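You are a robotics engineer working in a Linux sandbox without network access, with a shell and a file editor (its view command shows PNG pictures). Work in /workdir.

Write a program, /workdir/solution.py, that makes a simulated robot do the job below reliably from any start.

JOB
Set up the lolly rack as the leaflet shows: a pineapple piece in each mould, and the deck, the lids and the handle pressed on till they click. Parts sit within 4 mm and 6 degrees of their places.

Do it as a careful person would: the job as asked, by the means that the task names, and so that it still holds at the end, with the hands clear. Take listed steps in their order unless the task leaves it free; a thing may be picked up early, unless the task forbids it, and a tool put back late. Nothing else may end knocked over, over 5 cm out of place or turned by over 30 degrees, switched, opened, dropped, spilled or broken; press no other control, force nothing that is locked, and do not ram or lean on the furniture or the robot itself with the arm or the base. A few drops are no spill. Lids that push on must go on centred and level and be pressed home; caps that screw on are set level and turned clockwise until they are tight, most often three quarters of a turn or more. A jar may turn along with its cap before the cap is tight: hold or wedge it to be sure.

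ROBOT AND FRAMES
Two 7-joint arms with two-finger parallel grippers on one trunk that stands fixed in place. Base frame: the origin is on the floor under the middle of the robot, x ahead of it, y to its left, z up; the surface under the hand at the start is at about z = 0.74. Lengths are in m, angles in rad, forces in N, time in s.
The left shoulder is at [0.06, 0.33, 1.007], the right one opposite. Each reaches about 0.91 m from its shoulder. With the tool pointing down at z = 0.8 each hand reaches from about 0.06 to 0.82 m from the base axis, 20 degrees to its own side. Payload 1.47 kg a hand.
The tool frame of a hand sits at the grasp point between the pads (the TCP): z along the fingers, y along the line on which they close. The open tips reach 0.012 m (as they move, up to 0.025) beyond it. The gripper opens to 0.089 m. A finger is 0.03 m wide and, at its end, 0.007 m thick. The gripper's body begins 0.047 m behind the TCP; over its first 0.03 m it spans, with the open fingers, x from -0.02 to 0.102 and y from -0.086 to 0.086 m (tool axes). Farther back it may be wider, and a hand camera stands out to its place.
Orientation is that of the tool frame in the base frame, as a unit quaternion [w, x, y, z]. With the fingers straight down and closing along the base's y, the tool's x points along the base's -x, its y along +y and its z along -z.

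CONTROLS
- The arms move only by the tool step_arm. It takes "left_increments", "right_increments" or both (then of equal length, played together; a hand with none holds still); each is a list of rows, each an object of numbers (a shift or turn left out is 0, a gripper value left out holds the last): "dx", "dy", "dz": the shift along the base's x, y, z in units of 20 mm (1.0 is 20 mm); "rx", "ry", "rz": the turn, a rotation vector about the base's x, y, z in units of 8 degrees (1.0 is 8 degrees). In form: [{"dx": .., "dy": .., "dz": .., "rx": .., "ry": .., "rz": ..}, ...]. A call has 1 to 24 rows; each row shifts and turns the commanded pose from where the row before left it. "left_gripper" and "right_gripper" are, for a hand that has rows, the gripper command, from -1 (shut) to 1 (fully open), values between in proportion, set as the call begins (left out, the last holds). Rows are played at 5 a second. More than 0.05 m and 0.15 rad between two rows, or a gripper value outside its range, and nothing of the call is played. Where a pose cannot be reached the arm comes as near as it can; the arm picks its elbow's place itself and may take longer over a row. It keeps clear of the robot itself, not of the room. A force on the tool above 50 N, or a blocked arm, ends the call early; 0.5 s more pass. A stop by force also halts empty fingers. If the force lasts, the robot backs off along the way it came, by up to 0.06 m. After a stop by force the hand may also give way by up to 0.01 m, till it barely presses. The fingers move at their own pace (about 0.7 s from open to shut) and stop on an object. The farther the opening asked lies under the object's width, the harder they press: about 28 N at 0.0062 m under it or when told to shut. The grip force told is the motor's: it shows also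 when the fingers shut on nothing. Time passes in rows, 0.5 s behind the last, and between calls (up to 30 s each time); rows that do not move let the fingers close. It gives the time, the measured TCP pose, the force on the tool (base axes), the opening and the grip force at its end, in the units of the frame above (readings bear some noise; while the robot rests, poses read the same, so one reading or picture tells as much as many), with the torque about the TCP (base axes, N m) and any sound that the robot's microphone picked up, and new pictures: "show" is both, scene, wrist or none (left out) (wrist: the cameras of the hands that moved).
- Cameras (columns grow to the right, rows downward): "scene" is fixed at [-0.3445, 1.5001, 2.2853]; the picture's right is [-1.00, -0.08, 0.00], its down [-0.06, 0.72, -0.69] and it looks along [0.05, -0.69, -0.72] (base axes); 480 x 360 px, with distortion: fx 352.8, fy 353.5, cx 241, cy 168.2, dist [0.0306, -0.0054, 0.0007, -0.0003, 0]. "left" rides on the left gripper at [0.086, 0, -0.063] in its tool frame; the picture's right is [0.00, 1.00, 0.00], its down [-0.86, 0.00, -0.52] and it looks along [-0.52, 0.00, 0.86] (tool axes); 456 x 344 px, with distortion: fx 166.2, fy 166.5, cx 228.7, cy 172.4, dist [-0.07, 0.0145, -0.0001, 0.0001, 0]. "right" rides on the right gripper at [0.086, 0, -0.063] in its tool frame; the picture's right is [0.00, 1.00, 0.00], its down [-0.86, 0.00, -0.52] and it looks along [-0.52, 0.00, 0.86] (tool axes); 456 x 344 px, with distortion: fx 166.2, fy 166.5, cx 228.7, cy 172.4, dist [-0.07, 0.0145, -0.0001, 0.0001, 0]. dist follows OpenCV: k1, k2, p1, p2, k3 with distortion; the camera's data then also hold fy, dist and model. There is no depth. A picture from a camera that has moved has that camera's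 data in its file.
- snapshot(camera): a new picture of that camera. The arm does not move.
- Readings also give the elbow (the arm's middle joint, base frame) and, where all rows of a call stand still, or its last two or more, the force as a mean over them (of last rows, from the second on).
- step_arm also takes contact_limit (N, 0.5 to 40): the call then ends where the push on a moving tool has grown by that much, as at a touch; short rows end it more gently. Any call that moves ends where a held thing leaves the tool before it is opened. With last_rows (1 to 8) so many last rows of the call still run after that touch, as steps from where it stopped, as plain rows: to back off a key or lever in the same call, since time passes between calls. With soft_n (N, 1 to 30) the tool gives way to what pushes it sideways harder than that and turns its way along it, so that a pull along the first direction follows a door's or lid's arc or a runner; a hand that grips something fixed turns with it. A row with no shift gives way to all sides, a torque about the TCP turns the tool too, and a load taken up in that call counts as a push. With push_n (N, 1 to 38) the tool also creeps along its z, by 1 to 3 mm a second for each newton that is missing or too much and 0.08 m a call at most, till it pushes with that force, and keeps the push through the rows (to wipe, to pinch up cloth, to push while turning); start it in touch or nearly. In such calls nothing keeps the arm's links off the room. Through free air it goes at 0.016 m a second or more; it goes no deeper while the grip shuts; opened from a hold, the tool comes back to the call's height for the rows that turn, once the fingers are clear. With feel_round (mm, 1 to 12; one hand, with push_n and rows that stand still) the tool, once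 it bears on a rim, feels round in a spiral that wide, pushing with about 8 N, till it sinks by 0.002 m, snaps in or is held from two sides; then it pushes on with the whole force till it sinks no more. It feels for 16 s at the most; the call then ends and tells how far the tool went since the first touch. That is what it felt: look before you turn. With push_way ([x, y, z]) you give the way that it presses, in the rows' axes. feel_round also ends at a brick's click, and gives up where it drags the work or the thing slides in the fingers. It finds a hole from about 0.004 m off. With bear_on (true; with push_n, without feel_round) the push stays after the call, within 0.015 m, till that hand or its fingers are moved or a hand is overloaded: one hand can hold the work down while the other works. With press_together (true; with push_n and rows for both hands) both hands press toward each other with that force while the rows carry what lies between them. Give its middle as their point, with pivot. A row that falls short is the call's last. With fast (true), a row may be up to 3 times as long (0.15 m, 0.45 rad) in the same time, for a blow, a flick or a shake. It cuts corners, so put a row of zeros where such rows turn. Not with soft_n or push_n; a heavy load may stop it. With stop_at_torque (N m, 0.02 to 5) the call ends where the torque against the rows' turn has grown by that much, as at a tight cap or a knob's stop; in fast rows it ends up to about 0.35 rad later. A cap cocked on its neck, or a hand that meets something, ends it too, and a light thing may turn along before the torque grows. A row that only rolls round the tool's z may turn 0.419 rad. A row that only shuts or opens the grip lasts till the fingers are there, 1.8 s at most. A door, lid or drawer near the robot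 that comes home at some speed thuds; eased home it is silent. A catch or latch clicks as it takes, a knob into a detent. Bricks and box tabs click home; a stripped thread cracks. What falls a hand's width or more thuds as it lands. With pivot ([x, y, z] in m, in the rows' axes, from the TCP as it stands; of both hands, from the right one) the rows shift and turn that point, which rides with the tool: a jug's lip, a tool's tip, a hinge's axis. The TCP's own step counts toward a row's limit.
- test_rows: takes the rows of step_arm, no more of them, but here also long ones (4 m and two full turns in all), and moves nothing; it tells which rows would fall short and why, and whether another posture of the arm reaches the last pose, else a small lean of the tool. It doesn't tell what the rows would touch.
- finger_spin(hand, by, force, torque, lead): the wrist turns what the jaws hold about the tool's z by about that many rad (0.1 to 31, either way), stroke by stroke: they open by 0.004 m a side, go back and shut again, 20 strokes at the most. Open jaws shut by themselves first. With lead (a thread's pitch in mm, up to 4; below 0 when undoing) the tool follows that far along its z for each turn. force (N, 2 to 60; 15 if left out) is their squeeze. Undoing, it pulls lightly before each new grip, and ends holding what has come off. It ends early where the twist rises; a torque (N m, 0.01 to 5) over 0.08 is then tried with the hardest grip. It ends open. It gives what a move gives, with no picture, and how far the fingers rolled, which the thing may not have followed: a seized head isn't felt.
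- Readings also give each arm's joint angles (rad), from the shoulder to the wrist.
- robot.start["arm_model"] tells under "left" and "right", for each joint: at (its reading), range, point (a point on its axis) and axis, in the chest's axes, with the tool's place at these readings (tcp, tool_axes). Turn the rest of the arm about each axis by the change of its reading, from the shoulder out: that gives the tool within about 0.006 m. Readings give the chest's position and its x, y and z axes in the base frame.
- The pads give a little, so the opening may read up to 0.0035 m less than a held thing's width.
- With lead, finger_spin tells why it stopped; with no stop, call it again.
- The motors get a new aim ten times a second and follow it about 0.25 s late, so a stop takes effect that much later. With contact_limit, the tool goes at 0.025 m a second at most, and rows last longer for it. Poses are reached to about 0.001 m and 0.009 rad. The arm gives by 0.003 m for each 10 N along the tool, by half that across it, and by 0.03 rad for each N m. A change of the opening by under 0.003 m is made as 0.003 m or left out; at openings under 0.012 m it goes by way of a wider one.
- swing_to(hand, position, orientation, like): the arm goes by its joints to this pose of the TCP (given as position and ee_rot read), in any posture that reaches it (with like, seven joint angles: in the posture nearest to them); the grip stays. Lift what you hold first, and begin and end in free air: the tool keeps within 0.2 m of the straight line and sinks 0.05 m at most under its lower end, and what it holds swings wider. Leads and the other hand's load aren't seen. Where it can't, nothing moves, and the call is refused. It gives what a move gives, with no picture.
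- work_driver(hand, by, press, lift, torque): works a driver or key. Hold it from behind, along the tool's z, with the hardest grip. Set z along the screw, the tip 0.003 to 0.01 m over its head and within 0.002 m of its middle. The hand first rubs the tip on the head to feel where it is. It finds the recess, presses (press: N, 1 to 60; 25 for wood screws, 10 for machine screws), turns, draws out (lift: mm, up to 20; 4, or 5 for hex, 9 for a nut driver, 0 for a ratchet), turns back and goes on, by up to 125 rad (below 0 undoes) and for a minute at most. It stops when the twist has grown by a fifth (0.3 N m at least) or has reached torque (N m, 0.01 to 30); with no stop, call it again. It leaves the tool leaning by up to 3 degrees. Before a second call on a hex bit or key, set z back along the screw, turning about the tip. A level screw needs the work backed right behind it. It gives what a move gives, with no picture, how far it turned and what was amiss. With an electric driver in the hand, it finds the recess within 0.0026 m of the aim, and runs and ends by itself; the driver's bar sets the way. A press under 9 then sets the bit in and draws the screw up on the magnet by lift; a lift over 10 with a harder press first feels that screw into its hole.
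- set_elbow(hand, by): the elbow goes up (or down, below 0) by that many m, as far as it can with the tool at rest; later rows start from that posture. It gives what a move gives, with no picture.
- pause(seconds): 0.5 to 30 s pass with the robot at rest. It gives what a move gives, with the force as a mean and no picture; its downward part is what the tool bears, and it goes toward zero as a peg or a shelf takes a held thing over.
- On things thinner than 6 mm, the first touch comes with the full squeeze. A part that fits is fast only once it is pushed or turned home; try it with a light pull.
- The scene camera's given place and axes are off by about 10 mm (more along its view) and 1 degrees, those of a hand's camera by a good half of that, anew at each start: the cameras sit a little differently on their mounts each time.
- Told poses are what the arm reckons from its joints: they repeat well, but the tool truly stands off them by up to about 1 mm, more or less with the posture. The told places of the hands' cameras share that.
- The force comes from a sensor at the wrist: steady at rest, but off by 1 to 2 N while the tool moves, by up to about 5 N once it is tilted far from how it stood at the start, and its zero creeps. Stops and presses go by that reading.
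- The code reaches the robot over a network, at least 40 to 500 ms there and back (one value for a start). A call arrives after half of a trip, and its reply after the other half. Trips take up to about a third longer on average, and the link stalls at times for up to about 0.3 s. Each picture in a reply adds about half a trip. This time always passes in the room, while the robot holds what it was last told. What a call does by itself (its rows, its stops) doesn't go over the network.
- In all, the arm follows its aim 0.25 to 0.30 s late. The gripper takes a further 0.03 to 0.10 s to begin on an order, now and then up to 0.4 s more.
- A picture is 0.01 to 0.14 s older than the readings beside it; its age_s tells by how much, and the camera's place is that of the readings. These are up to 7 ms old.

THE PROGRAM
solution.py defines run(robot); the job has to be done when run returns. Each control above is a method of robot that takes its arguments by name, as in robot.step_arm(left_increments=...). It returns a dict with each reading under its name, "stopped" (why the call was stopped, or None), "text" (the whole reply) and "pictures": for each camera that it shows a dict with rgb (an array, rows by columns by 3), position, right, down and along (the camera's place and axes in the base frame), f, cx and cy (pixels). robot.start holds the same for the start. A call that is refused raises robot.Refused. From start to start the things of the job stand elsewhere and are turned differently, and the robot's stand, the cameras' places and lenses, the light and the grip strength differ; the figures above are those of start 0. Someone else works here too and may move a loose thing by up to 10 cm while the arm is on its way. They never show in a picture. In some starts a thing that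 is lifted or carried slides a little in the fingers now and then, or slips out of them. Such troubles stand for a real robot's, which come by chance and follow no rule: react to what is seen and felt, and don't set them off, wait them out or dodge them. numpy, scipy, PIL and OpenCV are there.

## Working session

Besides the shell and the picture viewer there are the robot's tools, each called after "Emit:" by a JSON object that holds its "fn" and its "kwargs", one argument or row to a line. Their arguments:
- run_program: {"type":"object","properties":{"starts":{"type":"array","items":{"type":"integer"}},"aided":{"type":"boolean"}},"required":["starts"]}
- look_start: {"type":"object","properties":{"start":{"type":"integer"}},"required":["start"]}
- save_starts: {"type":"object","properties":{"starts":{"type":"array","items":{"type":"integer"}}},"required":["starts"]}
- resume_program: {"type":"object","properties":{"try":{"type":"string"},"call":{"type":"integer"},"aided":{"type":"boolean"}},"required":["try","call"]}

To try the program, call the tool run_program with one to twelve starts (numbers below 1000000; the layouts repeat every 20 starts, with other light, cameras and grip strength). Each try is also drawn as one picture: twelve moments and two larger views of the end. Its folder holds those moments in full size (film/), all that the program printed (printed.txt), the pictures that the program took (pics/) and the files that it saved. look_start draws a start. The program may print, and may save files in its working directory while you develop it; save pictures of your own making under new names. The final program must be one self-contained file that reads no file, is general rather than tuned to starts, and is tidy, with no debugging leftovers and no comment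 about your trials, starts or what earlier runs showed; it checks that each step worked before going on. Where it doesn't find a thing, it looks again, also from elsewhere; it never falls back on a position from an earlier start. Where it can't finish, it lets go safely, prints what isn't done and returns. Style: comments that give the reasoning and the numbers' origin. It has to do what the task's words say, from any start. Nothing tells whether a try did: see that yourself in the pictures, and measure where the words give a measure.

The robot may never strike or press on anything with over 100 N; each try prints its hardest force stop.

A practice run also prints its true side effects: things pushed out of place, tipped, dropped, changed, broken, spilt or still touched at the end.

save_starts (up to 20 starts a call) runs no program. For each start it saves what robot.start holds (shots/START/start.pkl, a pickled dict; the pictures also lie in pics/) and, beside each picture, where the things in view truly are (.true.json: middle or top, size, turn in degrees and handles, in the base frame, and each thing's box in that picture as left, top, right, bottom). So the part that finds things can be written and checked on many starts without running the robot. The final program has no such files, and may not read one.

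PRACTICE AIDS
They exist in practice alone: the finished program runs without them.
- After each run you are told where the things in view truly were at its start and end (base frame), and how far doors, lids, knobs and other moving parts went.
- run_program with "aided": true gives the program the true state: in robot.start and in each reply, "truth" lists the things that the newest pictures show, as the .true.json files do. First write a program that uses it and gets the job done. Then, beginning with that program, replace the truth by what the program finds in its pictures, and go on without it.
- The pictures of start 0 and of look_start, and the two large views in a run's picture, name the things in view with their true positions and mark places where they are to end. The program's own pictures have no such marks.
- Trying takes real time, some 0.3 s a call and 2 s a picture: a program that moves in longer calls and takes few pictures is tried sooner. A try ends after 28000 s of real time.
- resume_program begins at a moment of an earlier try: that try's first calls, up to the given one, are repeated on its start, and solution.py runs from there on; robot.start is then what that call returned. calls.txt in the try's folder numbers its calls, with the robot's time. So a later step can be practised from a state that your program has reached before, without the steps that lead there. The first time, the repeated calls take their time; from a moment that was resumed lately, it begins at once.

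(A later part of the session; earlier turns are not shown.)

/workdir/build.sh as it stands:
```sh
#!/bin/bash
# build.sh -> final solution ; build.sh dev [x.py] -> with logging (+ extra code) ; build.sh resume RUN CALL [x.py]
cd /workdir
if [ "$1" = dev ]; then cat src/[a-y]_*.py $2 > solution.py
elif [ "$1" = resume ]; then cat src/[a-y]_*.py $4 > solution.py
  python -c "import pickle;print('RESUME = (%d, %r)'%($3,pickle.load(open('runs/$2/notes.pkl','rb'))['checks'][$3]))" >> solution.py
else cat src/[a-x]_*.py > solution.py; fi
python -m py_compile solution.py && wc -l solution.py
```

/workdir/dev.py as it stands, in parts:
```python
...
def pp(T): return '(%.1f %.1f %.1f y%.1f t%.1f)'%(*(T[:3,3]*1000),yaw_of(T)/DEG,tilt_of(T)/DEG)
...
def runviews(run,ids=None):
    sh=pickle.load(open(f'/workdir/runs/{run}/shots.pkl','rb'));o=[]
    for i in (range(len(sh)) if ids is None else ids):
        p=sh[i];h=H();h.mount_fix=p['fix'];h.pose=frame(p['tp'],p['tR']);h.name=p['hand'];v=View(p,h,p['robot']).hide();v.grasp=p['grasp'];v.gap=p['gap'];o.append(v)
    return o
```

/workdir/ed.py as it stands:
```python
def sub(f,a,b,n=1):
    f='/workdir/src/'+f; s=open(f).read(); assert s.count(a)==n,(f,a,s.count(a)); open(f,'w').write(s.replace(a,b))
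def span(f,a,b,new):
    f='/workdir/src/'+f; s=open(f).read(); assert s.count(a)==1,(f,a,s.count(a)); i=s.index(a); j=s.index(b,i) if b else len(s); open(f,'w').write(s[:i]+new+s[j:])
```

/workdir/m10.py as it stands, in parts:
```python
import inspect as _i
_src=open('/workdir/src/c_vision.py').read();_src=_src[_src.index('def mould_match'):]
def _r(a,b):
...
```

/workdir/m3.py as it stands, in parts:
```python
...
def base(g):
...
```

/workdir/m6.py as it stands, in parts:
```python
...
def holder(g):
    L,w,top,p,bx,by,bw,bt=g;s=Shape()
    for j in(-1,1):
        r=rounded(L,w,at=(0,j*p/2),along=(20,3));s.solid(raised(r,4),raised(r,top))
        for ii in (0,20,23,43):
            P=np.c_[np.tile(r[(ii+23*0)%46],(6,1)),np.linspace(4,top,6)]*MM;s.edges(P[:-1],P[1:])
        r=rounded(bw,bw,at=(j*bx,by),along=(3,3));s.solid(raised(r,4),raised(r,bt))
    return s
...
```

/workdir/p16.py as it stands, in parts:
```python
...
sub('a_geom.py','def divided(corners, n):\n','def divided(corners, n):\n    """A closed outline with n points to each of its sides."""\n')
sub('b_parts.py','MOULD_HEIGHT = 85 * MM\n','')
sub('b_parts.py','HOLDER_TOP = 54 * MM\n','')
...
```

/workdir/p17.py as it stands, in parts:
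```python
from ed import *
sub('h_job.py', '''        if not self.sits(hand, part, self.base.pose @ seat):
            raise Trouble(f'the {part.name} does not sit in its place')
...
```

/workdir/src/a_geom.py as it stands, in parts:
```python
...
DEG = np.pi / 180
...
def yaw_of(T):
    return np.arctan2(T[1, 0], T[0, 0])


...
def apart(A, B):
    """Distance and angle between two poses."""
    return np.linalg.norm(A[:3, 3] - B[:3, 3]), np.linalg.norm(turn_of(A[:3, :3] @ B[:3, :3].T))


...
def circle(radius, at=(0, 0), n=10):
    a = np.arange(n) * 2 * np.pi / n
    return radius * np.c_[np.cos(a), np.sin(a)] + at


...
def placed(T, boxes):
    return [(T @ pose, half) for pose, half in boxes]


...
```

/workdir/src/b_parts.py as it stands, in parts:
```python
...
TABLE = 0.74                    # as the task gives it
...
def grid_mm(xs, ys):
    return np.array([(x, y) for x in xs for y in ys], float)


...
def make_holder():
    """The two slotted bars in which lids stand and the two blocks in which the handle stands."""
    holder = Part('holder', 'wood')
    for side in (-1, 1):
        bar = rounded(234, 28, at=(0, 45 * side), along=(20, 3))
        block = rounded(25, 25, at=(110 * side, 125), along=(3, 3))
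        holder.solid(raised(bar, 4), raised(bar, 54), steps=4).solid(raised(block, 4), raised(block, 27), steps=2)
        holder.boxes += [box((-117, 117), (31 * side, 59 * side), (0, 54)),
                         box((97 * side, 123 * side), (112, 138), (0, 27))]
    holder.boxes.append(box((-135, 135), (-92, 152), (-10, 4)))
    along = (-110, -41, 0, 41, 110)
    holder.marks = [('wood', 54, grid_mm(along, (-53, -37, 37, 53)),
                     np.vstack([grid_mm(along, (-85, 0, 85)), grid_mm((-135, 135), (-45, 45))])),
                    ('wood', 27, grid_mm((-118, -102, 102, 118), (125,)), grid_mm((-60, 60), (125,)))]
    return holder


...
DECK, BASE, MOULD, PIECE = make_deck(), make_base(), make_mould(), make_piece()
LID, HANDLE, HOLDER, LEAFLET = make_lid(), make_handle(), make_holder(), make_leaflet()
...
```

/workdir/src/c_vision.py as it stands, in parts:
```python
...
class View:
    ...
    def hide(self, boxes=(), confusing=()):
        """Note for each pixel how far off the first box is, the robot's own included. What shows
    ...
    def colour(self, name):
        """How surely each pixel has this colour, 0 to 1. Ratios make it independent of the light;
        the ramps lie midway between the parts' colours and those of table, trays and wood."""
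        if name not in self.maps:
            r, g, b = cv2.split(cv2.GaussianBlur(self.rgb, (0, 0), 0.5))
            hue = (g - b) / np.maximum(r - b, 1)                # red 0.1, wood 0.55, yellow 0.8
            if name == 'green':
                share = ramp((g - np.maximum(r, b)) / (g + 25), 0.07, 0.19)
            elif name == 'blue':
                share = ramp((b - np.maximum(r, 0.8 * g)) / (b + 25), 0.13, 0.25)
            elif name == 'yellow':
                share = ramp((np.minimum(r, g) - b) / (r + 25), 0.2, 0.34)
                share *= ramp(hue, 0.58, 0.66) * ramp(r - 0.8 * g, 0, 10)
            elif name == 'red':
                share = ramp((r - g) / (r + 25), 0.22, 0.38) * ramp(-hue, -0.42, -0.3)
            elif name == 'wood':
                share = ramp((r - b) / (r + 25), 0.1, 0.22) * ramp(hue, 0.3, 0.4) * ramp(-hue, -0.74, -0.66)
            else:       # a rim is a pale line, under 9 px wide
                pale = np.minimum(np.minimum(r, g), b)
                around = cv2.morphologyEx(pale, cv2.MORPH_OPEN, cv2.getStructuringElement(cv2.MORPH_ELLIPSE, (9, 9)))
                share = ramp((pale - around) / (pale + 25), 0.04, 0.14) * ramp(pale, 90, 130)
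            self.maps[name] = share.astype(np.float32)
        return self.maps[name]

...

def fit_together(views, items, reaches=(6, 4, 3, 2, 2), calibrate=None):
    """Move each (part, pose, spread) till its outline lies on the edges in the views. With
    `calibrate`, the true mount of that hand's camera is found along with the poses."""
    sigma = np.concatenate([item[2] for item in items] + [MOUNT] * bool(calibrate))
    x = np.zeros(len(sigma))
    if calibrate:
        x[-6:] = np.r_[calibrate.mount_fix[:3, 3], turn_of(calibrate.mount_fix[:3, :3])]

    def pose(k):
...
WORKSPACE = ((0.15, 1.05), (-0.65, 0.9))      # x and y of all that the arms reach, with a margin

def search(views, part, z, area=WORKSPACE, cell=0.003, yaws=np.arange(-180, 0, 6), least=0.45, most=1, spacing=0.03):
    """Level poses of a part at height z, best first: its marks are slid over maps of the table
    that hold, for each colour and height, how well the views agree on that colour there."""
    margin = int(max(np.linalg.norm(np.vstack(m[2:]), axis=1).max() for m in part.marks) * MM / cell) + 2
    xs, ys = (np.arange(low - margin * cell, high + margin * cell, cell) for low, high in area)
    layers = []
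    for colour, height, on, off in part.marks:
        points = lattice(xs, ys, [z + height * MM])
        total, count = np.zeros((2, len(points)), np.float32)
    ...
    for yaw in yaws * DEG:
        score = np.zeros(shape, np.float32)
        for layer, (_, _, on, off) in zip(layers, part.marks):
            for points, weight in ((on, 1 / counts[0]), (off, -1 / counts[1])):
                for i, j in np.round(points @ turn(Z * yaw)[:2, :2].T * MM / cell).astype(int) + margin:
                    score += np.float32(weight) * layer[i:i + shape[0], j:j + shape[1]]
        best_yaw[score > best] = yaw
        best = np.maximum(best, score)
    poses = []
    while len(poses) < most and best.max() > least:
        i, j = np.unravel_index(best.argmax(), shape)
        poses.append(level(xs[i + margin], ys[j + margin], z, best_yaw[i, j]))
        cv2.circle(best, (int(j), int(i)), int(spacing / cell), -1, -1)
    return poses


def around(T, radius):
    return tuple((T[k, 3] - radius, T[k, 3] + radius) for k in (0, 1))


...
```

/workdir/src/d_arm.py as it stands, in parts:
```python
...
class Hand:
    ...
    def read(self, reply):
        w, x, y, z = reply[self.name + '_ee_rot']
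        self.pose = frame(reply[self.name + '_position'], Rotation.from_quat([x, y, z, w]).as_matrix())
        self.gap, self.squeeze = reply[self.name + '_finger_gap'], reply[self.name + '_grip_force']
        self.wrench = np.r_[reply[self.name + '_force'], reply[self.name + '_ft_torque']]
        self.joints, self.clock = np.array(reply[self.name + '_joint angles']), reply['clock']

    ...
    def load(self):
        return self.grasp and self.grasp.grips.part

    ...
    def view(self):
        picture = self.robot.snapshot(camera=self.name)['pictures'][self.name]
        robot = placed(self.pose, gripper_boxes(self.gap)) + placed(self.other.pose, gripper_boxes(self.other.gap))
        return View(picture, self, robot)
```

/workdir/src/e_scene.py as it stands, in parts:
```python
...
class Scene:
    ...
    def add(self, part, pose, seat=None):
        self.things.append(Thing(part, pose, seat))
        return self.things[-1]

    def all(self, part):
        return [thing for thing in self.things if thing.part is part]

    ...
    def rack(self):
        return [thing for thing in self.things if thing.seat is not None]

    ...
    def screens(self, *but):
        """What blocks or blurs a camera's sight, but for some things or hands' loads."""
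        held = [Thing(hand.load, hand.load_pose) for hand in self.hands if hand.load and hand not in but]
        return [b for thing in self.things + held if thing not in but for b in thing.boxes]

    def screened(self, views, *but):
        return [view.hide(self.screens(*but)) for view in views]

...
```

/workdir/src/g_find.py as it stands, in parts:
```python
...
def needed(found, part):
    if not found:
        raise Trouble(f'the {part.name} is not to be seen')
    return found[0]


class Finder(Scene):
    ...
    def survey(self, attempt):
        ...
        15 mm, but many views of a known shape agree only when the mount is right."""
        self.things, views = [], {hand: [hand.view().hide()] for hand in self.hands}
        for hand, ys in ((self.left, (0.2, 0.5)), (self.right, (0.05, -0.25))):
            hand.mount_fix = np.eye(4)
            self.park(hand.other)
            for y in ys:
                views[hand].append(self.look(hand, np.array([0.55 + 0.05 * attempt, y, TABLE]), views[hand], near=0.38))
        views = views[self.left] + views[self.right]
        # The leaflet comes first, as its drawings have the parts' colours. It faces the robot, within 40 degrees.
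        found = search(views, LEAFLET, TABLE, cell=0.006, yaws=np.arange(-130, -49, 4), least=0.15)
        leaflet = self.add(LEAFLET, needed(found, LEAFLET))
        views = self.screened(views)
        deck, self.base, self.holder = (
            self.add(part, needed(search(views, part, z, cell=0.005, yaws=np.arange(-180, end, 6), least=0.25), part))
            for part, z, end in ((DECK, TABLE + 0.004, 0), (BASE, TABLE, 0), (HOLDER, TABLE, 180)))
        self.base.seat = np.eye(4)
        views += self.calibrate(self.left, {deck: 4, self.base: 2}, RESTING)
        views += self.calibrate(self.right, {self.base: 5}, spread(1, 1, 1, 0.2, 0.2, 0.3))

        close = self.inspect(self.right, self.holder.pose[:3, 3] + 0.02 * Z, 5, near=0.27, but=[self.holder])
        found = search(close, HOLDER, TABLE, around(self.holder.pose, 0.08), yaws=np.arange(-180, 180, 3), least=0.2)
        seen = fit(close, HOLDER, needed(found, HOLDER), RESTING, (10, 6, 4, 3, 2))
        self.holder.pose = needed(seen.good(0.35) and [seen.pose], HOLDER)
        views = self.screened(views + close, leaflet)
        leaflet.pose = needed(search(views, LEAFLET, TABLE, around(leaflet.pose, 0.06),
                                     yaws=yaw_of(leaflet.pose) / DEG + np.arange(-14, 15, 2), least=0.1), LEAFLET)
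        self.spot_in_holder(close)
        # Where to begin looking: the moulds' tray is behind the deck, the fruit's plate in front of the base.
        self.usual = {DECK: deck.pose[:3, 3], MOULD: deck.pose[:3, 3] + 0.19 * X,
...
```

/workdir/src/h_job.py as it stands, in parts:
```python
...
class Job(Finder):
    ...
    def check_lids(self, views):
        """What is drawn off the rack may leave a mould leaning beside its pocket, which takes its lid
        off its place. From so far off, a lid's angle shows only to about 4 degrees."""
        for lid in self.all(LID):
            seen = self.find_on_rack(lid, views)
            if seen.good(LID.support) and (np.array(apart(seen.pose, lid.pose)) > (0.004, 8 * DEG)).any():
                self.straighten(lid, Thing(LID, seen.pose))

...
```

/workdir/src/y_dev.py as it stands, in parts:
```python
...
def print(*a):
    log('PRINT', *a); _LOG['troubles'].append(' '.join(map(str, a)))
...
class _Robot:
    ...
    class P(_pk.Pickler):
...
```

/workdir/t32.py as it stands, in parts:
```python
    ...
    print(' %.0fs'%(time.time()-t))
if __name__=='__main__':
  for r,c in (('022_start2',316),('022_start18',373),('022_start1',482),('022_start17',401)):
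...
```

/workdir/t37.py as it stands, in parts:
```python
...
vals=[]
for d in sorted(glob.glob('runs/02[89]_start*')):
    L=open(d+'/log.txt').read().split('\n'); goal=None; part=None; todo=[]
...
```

View /workdir/v/a.png

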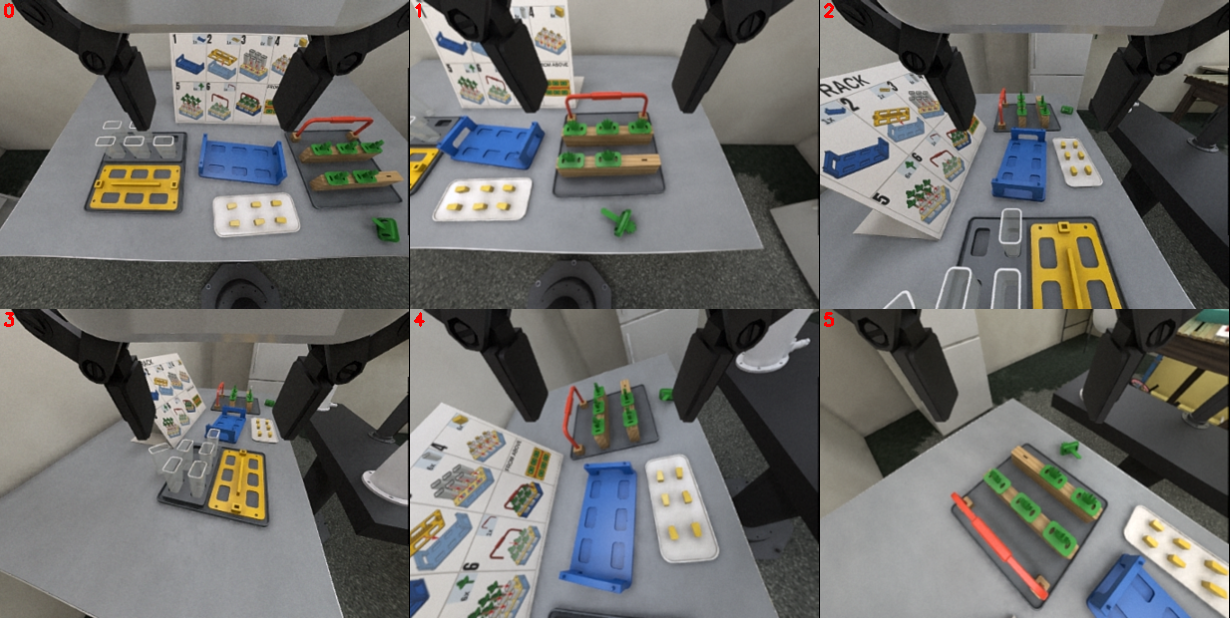

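```bash
cd /workdir && for s in 029_start49 028_start36 028_start32 029_start58 028_start38; do echo "== $s"; awk '/check_lids/{p=1} p' runs/$s/log.txt | grep -E "check_lids|take (left|right)|sits lid|confirm lid" | awk '/check_lids/{ if($(NF-1)<0.8 || $NF<60) print; next} {print}' | head -5 | cut -c1-135; done
cat > t39.py <<'E'
from dev import *
import re,sys
def score(views,part,z,**k):
    lo,hi=0.0,1.0
    src=open('src/c_vision.py').read(); src=src[src.index('def search'):src.index('def around')].replace('    poses = []\n','    B.append(best.copy())\n    poses = []\n')
    g=dict(globals()); g['B']=[]; exec(src,g); p=g['search'](views,part,z,least=0.0,most=2,spacing=0.15,**k); b=g['B'][0]
    top=b.max(); i,j=np.unravel_index(b.argmax(),b.shape); cv2.circle(b,(int(j),int(i)),int(.15/k['cell']),-1,-1)
    return p[0],top,b.max()
if __name__=='__main__':
  for d in sorted(glob.glob('runs/02[89]_start*')):
    vs=runviews(d[5:],range(6))
    for v in vs: v.hand.mount_fix=np.eye(4)
    T,a,b=score(vs,LEAFLET,TABLE,cell=0.006,yaws=np.arange(-130,-49,4)); out=['L %.2f/%.2f'%(a,b)]
    for v in vs: v.hide(placed(T,LEAFLET.boxes))
    for part,z,end in ((DECK,TABLE+.004,0),(BASE,TABLE,0),(HOLDER,TABLE,180)):
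        T,a,b=score(vs,part,z,cell=.005,yaws=np.arange(-180,end,6)); out.append('%s %.2f/%.2f'%(part.name[0],a,b))
    print(d[7:],*out,pp(T))
E
python t39.py
```

```text
== 029_start49
[v25 c102 201s]   fit#15 check_lids lid (530.3 -54.7 799.5 y-87.4 t2.7) [4.6, -1.6, -1.0, 1.2, 3.8, -2.6] 0.57 43
[v25 c102 201s] take left (530.3 -54.7 799.5 y-87.4 t2.7) final g0 w10 cost 0.0 tilt 2 out [0. 0. 8.]
[v26 c107 208s]   fit#16 confirm lid (531.0 -50.5 800.3 y-85.2 t2.0) [-4.2, 0.9, 0.5, -0.2, -4.3, 2.3] 0.98 42
[v27 c116 222s]   fit#17 sits lid (530.8 -49.7 800.4 y-84.5 t1.5) [-0.4, -0.7, 0.0, 0.1, -0.2, 0.3] 1.00 48
[v27 c116 222s]   fit#18 check_lids lid (621.4 -44.7 799.3 y-83.7 t2.5) [2.4, -0.3, -0.9, -0.1, 3.8, 1.8] 0.93 43
== 028_start36
[v25 c103 173s]   fit#15 check_lids lid (520.2 -68.1 798.3 y-89.7 t1.8) [0.7, 0.5, -3.2, 0.7, 2.6, 0.3] 0.79 82
[v25 c103 173s]   fit#16 check_lids lid (611.6 -69.3 797.7 y-88.3 t0.7) [2.3, 2.0, -3.9, 1.0, 1.8, 1.9] 0.87 54
[v25 c103 173s] take right (611.6 -69.3 797.7 y-88.3 t0.7) final g0 w10 cost 0.0 tilt 0 out [0. 0. 8.]
[v26 c109 184s]   fit#17 confirm lid (610.4 -68.3 800.7 y-89.8 t0.9) [-1.0, -1.2, 2.9, -0.2, 0.1, -1.5] 1.00 47
[v27 c118 196s]   fit#18 sits lid (610.3 -67.0 801.4 y-89.8 t1.1) [0.0, 0.6, -0.2, 0.1, 1.2, 0.4] 0.96 45
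== 028_start32
[v25 c102 191s]   fit#15 check_lids lid (481.5 39.6 800.2 y-91.8 t1.3) [3.0, 0.4, -0.3, -0.8, 2.1, 0.1] 0.87 59
[v25 c102 191s]   fit#16 check_lids lid (572.0 36.4 800.6 y-90.8 t1.0) [3.0, 1.1, 0.0, 1.4, 1.8, 1.6] 0.79 68
[v25 c102 191s]   fit#17 check_lids lid (568.0 -47.6 801.1 y-90.4 t2.2) [4.9, 0.1, 0.6, -0.4, 1.8, 1.8] 0.72 29
[v25 c102 191s] take right (568.0 -47.6 801.1 y-90.4 t2.2) final g0 w10 cost 0.0 tilt 2 out [0. 0. 8.]
[v26 c109 204s]   fit#18 confirm lid (568.2 -42.9 800.8 y-92.1 t1.9) [-4.7, 0.1, -0.4, -0.0, -0.5, -1.7] 1.00 48
== 029_start58
[v25 c100 180s]   fit#15 check_lids lid (531.8 -5.8 799.5 y-88.0 t1.5) [0.6, 0.4, -0.8, -0.0, 2.8, 0.7] 0.75 77
[v25 c100 180s]   fit#17 check_lids lid (533.7 -84.4 798.5 y-89.4 t11.7) [-2.9, 0.5, -1.7, 11.8, 1.1, -0.8] 0.74 32
[v25 c100 180s] take left (533.7 -84.4 798.5 y-89.4 t11.7) final g0 w10 cost 0.0 tilt 11 out [0. 0. 8.]
[v26 c104 188s]   fit#18 confirm lid (533.5 -86.2 797.7 y-87.8 t8.7) [1.8, -0.4, -0.6, -3.0, 0.0, 1.7] 0.90 52
[v27 c114 203s]   fit#19 sits lid (532.6 -88.5 799.8 y-88.4 t1.3) [1.2, -0.7, -0.4, 0.0, -1.1, 0.4] 0.94 45
== 028_start38
[v25 c101 190s]   fit#15 check_lids lid (531.7 -6.2 799.4 y-88.2 t1.1) [0.7, 0.4, -1.1, -0.1, 2.7, 0.6] 0.74 86
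[v25 c101 190s]   fit#17 check_lids lid (533.6 -85.0 800.6 y-89.8 t10.4) [-2.6, 0.5, 0.0, 10.2, 5.0, -1.1] 0.76 47
[v25 c101 190s] take left (533.6 -85.0 800.6 y-89.8 t10.4) final g0 w10 cost 0.0 tilt 10 out [0. 0. 8.]
[v26 c105 196s]   fit#18 confirm lid (534.1 -86.4 798.6 y-88.2 t7.5) [1.5, 0.2, -2.0, -2.1, -3.0, 2.0] 0.98 52
[v27 c115 212s]   fit#19 sits lid (533.3 -88.8 800.3 y-89.0 t1.4) [1.2, 0.2, -0.3, -0.0, -0.6, 0.1] 0.98 48
8_start32 L 0.37/0.21 d 0.79/0.36 b 0.76/0.26 h 0.60/0.21 (515.0 -45.0 740.0 y-90.0 t0.0)
8_start33 L 0.41/0.25 d 0.87/0.37 b 0.76/0.28 h 0.42/0.18 (475.0 -145.0 740.0 y-84.0 t0.0)
8_start34 L 0.37/0.22 d 0.83/0.30 b 0.78/0.24 h 0.50/0.19 (620.0 -70.0 740.0 y-84.0 t0.0)
8_start35 L 0.34/0.24 d 0.65/0.23 b 0.63/0.26 h 0.21/0.18 (520.0 -220.0 740.0 y-84.0 t0.0)
8_start36 L 0.45/0.23 d 0.81/0.34 b 0.80/0.29 h 0.50/0.20 (560.0 -145.0 740.0 y-90.0 t0.0)
8_start37 L 0.32/0.20 d 0.77/0.36 b 0.70/0.30 h 0.51/0.17 (430.0 -220.0 740.0 y-84.0 t0.0)
8_start38 L 0.51/0.22 d 0.85/0.38 b 0.83/0.28 h 0.48/0.21 (565.0 -95.0 740.0 y-84.0 t0.0)
8_start39 L 0.39/0.20 d 0.69/0.23 b 0.75/0.28 h 0.45/0.21 (570.0 -90.0 740.0 y90.0 t0.0)
8_start41 L 0.32/0.22 d 0.73/0.35 b 0.72/0.27 h 0.52/0.20 (605.0 -145.0 740.0 y-84.0 t0.0)
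8_start42 L 0.30/0.23 d 0.63/0.30 b 0.61/0.28 h 0.33/0.17 (565.0 -155.0 740.0 y-84.0 t0.0)
8_start45 L 0.37/0.21 d 0.84/0.40 b 0.80/0.27 h 0.56/0.18 (555.0 -50.0 740.0 y-90.0 t0.0)
8_start46 L 0.37/0.23 d 0.69/0.32 b 0.74/0.29 h 0.40/0.18 (555.0 -150.0 740.0 y-90.0 t0.0)
9_start40 L 0.43/0.21 d 0.85/0.41 b 0.82/0.26 h 0.59/0.20 (530.0 -85.0 740.0 y-84.0 t0.0)
9_start43 L 0.39/0.26 d 0.89/0.41 b 0.74/0.29 h 0.30/0.13 (510.0 -240.0 740.0 y-84.0 t0.0)
9_start44 L 0.37/0.21 d 0.65/0.25 b 0.71/0.26 h 0.35/0.17 (600.0 -185.0 740.0 y-84.0 t0.0)
9_start47 L 0.42/0.20 d 0.73/0.23 b 0.85/0.25 h 0.60/0.21 (520.0 -75.0 740.0 y-90.0 t0.0)
9_start48 L 0.44/0.22 d 0.91/0.42 b 0.92/0.28 h 0.54/0.20 (475.0 -140.0 740.0 y-84.0 t0.0)
9_start49 L 0.48/0.20 d 0.88/0.40 b 0.86/0.26 h 0.57/0.20 (570.0 -130.0 740.0 y-78.0 t0.0)
9_start50 L 0.38/0.21 d 0.53/0.31 b 0.61/0.25 h 0.53/0.18 (615.0 -145.0 740.0 y-84.0 t0.0)
9_start51 L 0.50/0.23 d 0.84/0.32 b 0.88/0.27 h 0.49/0.19 (460.0 -95.0 740.0 y-90.0 t0.0)
9_start52 L 0.40/0.16 d 0.72/0.29 b 0.75/0.28 h 0.35/0.16 (520.0 -40.0 740.0 y-96.0 t0.0)
9_start56 L 0.37/0.23 d 0.76/0.39 b 0.68/0.24 h 0.34/0.15 (555.0 -145.0 740.0 y-84.0 t0.0)
9_start57 L 0.35/0.19 d 0.69/0.29 b 0.79/0.26 h 0.58/0.18 (420.0 -195.0 740.0 y-84.0 t0.0)
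9_start58 L 0.34/0.20 d 0.50/0.21 b 0.64/0.24 h 0.36/0.17 (560.0 -95.0 740.0 y-84.0 t0.0)
```

```bash
cd /workdir && cat > p19.py <<'E'
from ed import *
sub('h_job.py', '''        for lid in self.all(LID):
''', '''        for lid in [thing for thing in self.rack() if thing.part is LID]:
''')
sub('c_vision.py', '''            else:       # a rim is a pale line, under 9 px wide
''', '''            elif name == 'bar':     # the holder's wood, or the lids that cover it
                share = np.maximum(self.colour('wood'), self.colour('green'))
            else:       # a rim is a pale line, under 9 px wide
''')
sub('b_parts.py', '''    holder.marks = [('wood', 54, grid_mm(along, (-53, -37, 37, 53)),
''', '''    holder.marks = [('bar', 54, grid_mm(along, (-53, -37, 37, 53)),
''')
E
cat > t40.py <<'E'
from t39 import *
for d in sorted(glob.glob('runs/02[89]_start*')):
    N=pickle.load(open(d+'/notes.pkl','rb'))['fits']; f=[x for x in N if x[0]=='survey'][-1]; true=f[4]; o=f[2][0]-17
    vs=runviews(d[5:],range(6))
    for v in vs: v.hand.mount_fix=np.eye(4)
    L,a,b=score(vs,LEAFLET,TABLE,cell=0.006,yaws=np.arange(-130,-49,4))
    for v in vs: v.hide(placed(L,LEAFLET.boxes))
    T,a,b=score(vs,HOLDER,TABLE,cell=.005,yaws=np.arange(-180,180,6)); out=['rough %.2f/%.2f off %2.0f'%(a,b,apart(T,true)[0]*1000)]
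    vs=runviews(d[5:],f[2])
    for v in vs: v.hide(placed(L,LEAFLET.boxes))
    y=yaw_of(true)/DEG
    r=[score(vs,HOLDER,TABLE,area=around(T,.08),cell=.003,yaws=np.arange(-87,88,3)+y+k) for k in (0,180)]
    out.append('close %.2f flipped %.2f off %2.0f %.0f'%(r[0][1],r[1][1],apart(r[0][0],true)[0]*1000,apart(r[0][0],true)[1]/DEG))
    print(d[7:],*out)
E
python t40.py > /tmp/old.txt; python p19.py; python t40.py > /tmp/new.txt; paste /tmp/old.txt <(cut -d' ' -f2- /tmp/new.txt)
```

```text
8_start32 rough 0.60/0.21 off  9 close 0.55 flipped 0.45 off  5 0	rough 0.71/0.21 off  9 close 0.77 flipped 0.68 off  2 0
8_start33 rough 0.42/0.18 off  2 close 0.52 flipped 0.49 off  5 3	rough 0.64/0.31 off 19 close 0.77 flipped 0.68 off  6 3
8_start34 rough 0.50/0.19 off 15 close 0.65 flipped 0.57 off  7 0	rough 0.42/0.16 off 10 close 0.68 flipped 0.57 off  8 3
8_start35 rough 0.21/0.18 off  6 close 0.45 flipped 0.33 off  8 0	rough 0.65/0.27 off  7 close 0.76 flipped 0.64 off  5 0
8_start36 rough 0.50/0.20 off  7 close 0.66 flipped 0.57 off  3 0	rough 0.55/0.20 off  5 close 0.76 flipped 0.66 off  3 0
8_start37 rough 0.51/0.17 off 28 close 0.68 flipped 0.60 off  5 3	rough 0.54/0.28 off 24 close 0.72 flipped 0.65 off  2 0
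8_start38 rough 0.48/0.21 off 16 close 0.48 flipped 0.35 off  7 0	rough 0.61/0.20 off  9 close 0.79 flipped 0.68 off  5 0
8_start39 rough 0.45/0.21 off 68 close 0.62 flipped 0.56 off  5 3	rough 0.56/0.17 off  5 close 0.80 flipped 0.70 off  6 3
8_start41 rough 0.52/0.20 off 14 close 0.75 flipped 0.63 off  4 0	rough 0.42/0.18 off 15 close 0.82 flipped 0.70 off  3 0
8_start42 rough 0.33/0.17 off  9 close 0.63 flipped 0.53 off  6 0	rough 0.42/0.23 off 22 close 0.72 flipped 0.62 off  7 3
8_start45 rough 0.56/0.18 off 10 close 0.64 flipped 0.53 off  8 3	rough 0.63/0.21 off  8 close 0.67 flipped 0.55 off  5 0
8_start46 rough 0.40/0.18 off 10 close 0.59 flipped 0.48 off  6 0	rough 0.60/0.22 off  5 close 0.75 flipped 0.67 off  2 0
9_start40 rough 0.59/0.20 off  8 close 0.77 flipped 0.69 off  2 0	rough 0.63/0.21 off  8 close 0.80 flipped 0.71 off  1 0
9_start43 rough 0.30/0.13 off 11 close 0.66 flipped 0.56 off  2 0	rough 0.49/0.17 off 10 close 0.80 flipped 0.70 off  2 0
9_start44 rough 0.35/0.17 off 23 close 0.52 flipped 0.44 off  9 0	rough 0.50/0.24 off 10 close 0.60 flipped 0.53 off  4 0
9_start47 rough 0.60/0.21 off 11 close 0.77 flipped 0.66 off  3 0	rough 0.56/0.24 off  6 close 0.78 flipped 0.68 off  2 0
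9_start48 rough 0.54/0.20 off  5 close 0.54 flipped 0.46 off  2 0	rough 0.76/0.31 off  3 close 0.71 flipped 0.61 off  2 0
9_start49 rough 0.57/0.20 off 14 close 0.74 flipped 0.62 off  6 3	rough 0.54/0.19 off 20 close 0.77 flipped 0.67 off  3 0
9_start50 rough 0.53/0.18 off 13 close 0.68 flipped 0.63 off  6 0	rough 0.49/0.20 off  9 close 0.66 flipped 0.58 off  4 0
9_start51 rough 0.49/0.19 off  6 close 0.61 flipped 0.49 off  5 3	rough 0.70/0.26 off 12 close 0.72 flipped 0.63 off  2 0
9_start52 rough 0.35/0.16 off  5 close 0.54 flipped 0.44 off  6 0	rough 0.59/0.25 off 13 close 0.76 flipped 0.68 off  3 0
9_start56 rough 0.34/0.15 off 12 close 0.63 flipped 0.57 off  4 0	rough 0.40/0.15 off 17 close 0.74 flipped 0.65 off  5 0
9_start57 rough 0.58/0.18 off  3 close 0.71 flipped 0.62 off  5 3	rough 0.63/0.33 off  7 close 0.71 flipped 0.61 off  4 0
9_start58 rough 0.36/0.17 off 20 close 0.48 flipped 0.38 off  6 0	rough 0.47/0.16 off 17 close 0.80 flipped 0.69 off  3 0
```

```bash
cd /workdir && cat > t41.py <<'E'
from dev import *
src=open('src/c_vision.py').read(); src=src[src.index('def search'):src.index('def around')].replace("        cv2.circle(best","        S.append(float(best.max()))\n        cv2.circle(best"); S=[]; exec(src)
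for d in sorted(glob.glob('runs/02[189]_start*')):
    N=pickle.load(open(d+'/notes.pkl','rb'))['fits']; f=[x for x in N if x[0]=='survey'][-1]; o=f[2][0]-17
    vs=runviews(d[5:],range(o,o+6))
    for v in vs: v.hand.mount_fix=np.eye(4)
    S.clear(); P=search(vs,LEAFLET,TABLE,cell=0.006,yaws=np.arange(-130,-49,4),least=0,most=2,spacing=.06); s1=list(S)
    vs=runviews(d[5:],range(o,f[2][-1]+1))
    S.clear(); Q=search(vs,LEAFLET,TABLE,cell=0.006,yaws=np.arange(-130,-49,4),least=0,most=2,spacing=.06)
    if s1[0]-s1[1]<.1 or S[0]-S[1]<.1 or apart(P[0],Q[0])[0]>.03: print(d[7:],'first %.2f/%.2f'%tuple(s1),((P[1]-P[0])[:2,3]*1000).round(),'all %.2f/%.2f'%tuple(S),((Q[1]-Q[0])[:2,3]*1000).round(),'diff %.0f mm %.0f deg'%(apart(P[0],Q[0])[0]*1000,apart(P[0],Q[0])[1]/DEG))
E
python t41.py
```

```text
1_start10 first 0.32/0.26 [66. 12.] all 0.45/0.18 [ 54. -30.] diff 18 mm 4 deg
1_start3 first 0.29/0.26 [-336.  462.] all 0.42/0.18 [ 54. -30.] diff 8 mm 4 deg
1_start4 first 0.33/0.23 [ 54. -30.] all 0.43/0.20 [ 54. -36.] diff 8 mm 4 deg
8_start41 first 0.32/0.22 [-264.  426.] all 0.49/0.20 [ 54. -36.] diff 13 mm 8 deg
8_start42 first 0.30/0.24 [ 90. -30.] all 0.47/0.21 [ 54. -36.] diff 6 mm 0 deg
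```

```bash
cd /workdir && grep -c "def stayed\|'bar'" src/*.py && cat > t42.py <<'E'
from dev import *
src=open('src/c_vision.py').read(); src=src[src.index('def search'):src.index('def around')].replace("        cv2.circle(best","        S.append(float(best.max()))\n        cv2.circle(best"); S=[]; exec(src)
rows=[]
for d in sorted(glob.glob('runs/02[189]_start*')):
    N=pickle.load(open(d+'/notes.pkl','rb'))['fits']; f=[x for x in N if x[0]=='survey'][-1]; o=f[2][0]-17
    vs=runviews(d[5:],range(o,o+6))
    for v in vs: v.hand.mount_fix=np.eye(4)
    S.clear(); P=search(vs,LEAFLET,TABLE,cell=0.006,yaws=np.arange(-130,-49,4),least=0,most=2,spacing=.12); s1=list(S)
    S.clear(); Q=search(vs,LEAFLET,TABLE,((0.6,1.05),WORKSPACE[1]),cell=0.006,yaws=np.arange(-130,-49,4),least=0,most=2,spacing=.12)
    rows.append((P[0][0,3],P[0][1,3],s1[0],s1[1],P[1][0,3],P[1][1,3],S[0],S[1]))
R=np.array(rows); np.set_printoptions(precision=2)
print('leaflet x',R[:,0].min(),R[:,0].max(),'y',R[:,1].min(),R[:,1].max())
print('rival x',np.sort(R[:,4]))
print('margin whole',np.sort(R[:,2]-R[:,3])[:6]); print('margin behind',np.sort(R[:,6]-R[:,7])[:6], 'least',R[:,6].min())
E
python t42.py
```

```text
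src/a_geom.py:0
src/b_parts.py:1
src/c_vision.py:1
src/d_arm.py:0
src/e_scene.py:0
src/f_grasp.py:0
src/g_find.py:0
src/h_job.py:1
src/y_dev.py:0
leaflet x 0.6120000000000005 0.8460000000000008 y 0.04000000000000081 0.268000000000001
rival x [0.32 0.33 0.37 0.38 0.4  0.4  0.4  0.41 0.43 0.44 0.44 0.44 0.44 0.44 0.44 0.46 0.46 0.46 0.46 0.47 0.48 0.49 0.5  0.52 0.53 0.53 0.55 0.56 0.56 0.56 0.57 0.59 0.6
 0.64 0.83 0.97]
margin whole [0.03 0.07 0.08 0.1  0.11 0.12]
margin behind [0.07 0.12 0.12 0.14 0.14 0.15] least 0.2895192801952362
```

```bash
cd /workdir && cat > t43.py <<'E'
from dev import *
src=open('src/c_vision.py').read(); src=src[src.index('def search'):src.index('def around')].replace("        cv2.circle(best","        S.append(float(best.max()))\n        cv2.circle(best"); S=[]; exec(src)
rows=[]
for d in sorted(glob.glob('runs/02[189]_start*')):
    N=pickle.load(open(d+'/notes.pkl','rb'))['fits']; f=[x for x in N if x[0]=='survey'][-1]
    true={x[1]:x[4] for x in N if x[0] in('survey','calibrate')}
    vs=runviews(d[5:],range(6))
    for v in vs: v.hand.mount_fix=np.eye(4)
    row=[];boxes=[]
    for part,z,end in ((DECK,TABLE+.004,0),(BASE,TABLE,0),(HOLDER,TABLE,180)):
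        S.clear(); P=search(vs,part,z,cell=.005,yaws=np.arange(-180,end,6),least=0,most=2,spacing=.12)
        row+=[S[0],S[0]-S[1],apart(P[0],true[part.name])[0]]; boxes+=placed(P[0],part.boxes)
    S.clear(); Q=search(vs,LEAFLET,TABLE,cell=0.006,yaws=np.arange(-130,-49,4),least=0,most=2,spacing=.12)
    for v in vs: v.hide((),boxes)
    S.clear(); P=search(vs,LEAFLET,TABLE,cell=0.006,yaws=np.arange(-130,-49,4),least=0,most=2,spacing=.12)
    rows.append(row+[S[0],S[0]-S[1],apart(P[0],Q[0])[0]])
R=np.array(rows); np.set_printoptions(precision=3)
for k,n in enumerate(('deck','base','holder','leaflet')): print(n,'least',np.sort(R[:,3*k])[:3],'margins',np.sort(R[:,3*k+1])[:4],'off',np.sort(R[:,3*k+2])[-3:])
E
python t43.py
```

```text
deck least [0.499 0.523 0.558] margins [0.184 0.208 0.225 0.233] off [0.011 0.012 0.017]
base least [0.59  0.624 0.631] margins [0.275 0.277 0.292 0.328] off [0.009 0.011 0.012]
holder least [0.392 0.409 0.419] margins [0.14  0.148 0.165 0.191] off [0.022 0.024 0.03 ]
leaflet least [0.294 0.307 0.307] margins [0.136 0.16  0.161 0.166] off [0.012 0.017 0.018]
```

```bash
cd /workdir && cat > p20.py <<'E'
from ed import *
sub('g_find.py', '''        # The leaflet comes first, as its drawings have the parts' colours. It faces the robot, within 40 degrees.
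        found = search(views, LEAFLET, TABLE, cell=0.006, yaws=np.arange(-130, -49, 4), least=0.15)
        leaflet = self.add(LEAFLET, needed(found, LEAFLET))
        views = self.screened(views)
''', '')
sub('g_find.py', '''        self.base.seat = np.eye(4)
''', '''        self.base.seat = np.eye(4)
        # The leaflet's drawings have the parts' colours, so the parts are masked. It faces the robot, within 40 deg.
        views = [view.hide(confusing=self.screens()) for view in views]
        found = search(views, LEAFLET, TABLE, cell=0.006, yaws=np.arange(-130, -49, 4), least=0.15)
        leaflet = self.add(LEAFLET, needed(found, LEAFLET))
''')
E
python p20.py && ./build.sh dev && awk 'length>120' src/[a-x]_*.py | wc -l
```

```text
2317 solution.py
0
```

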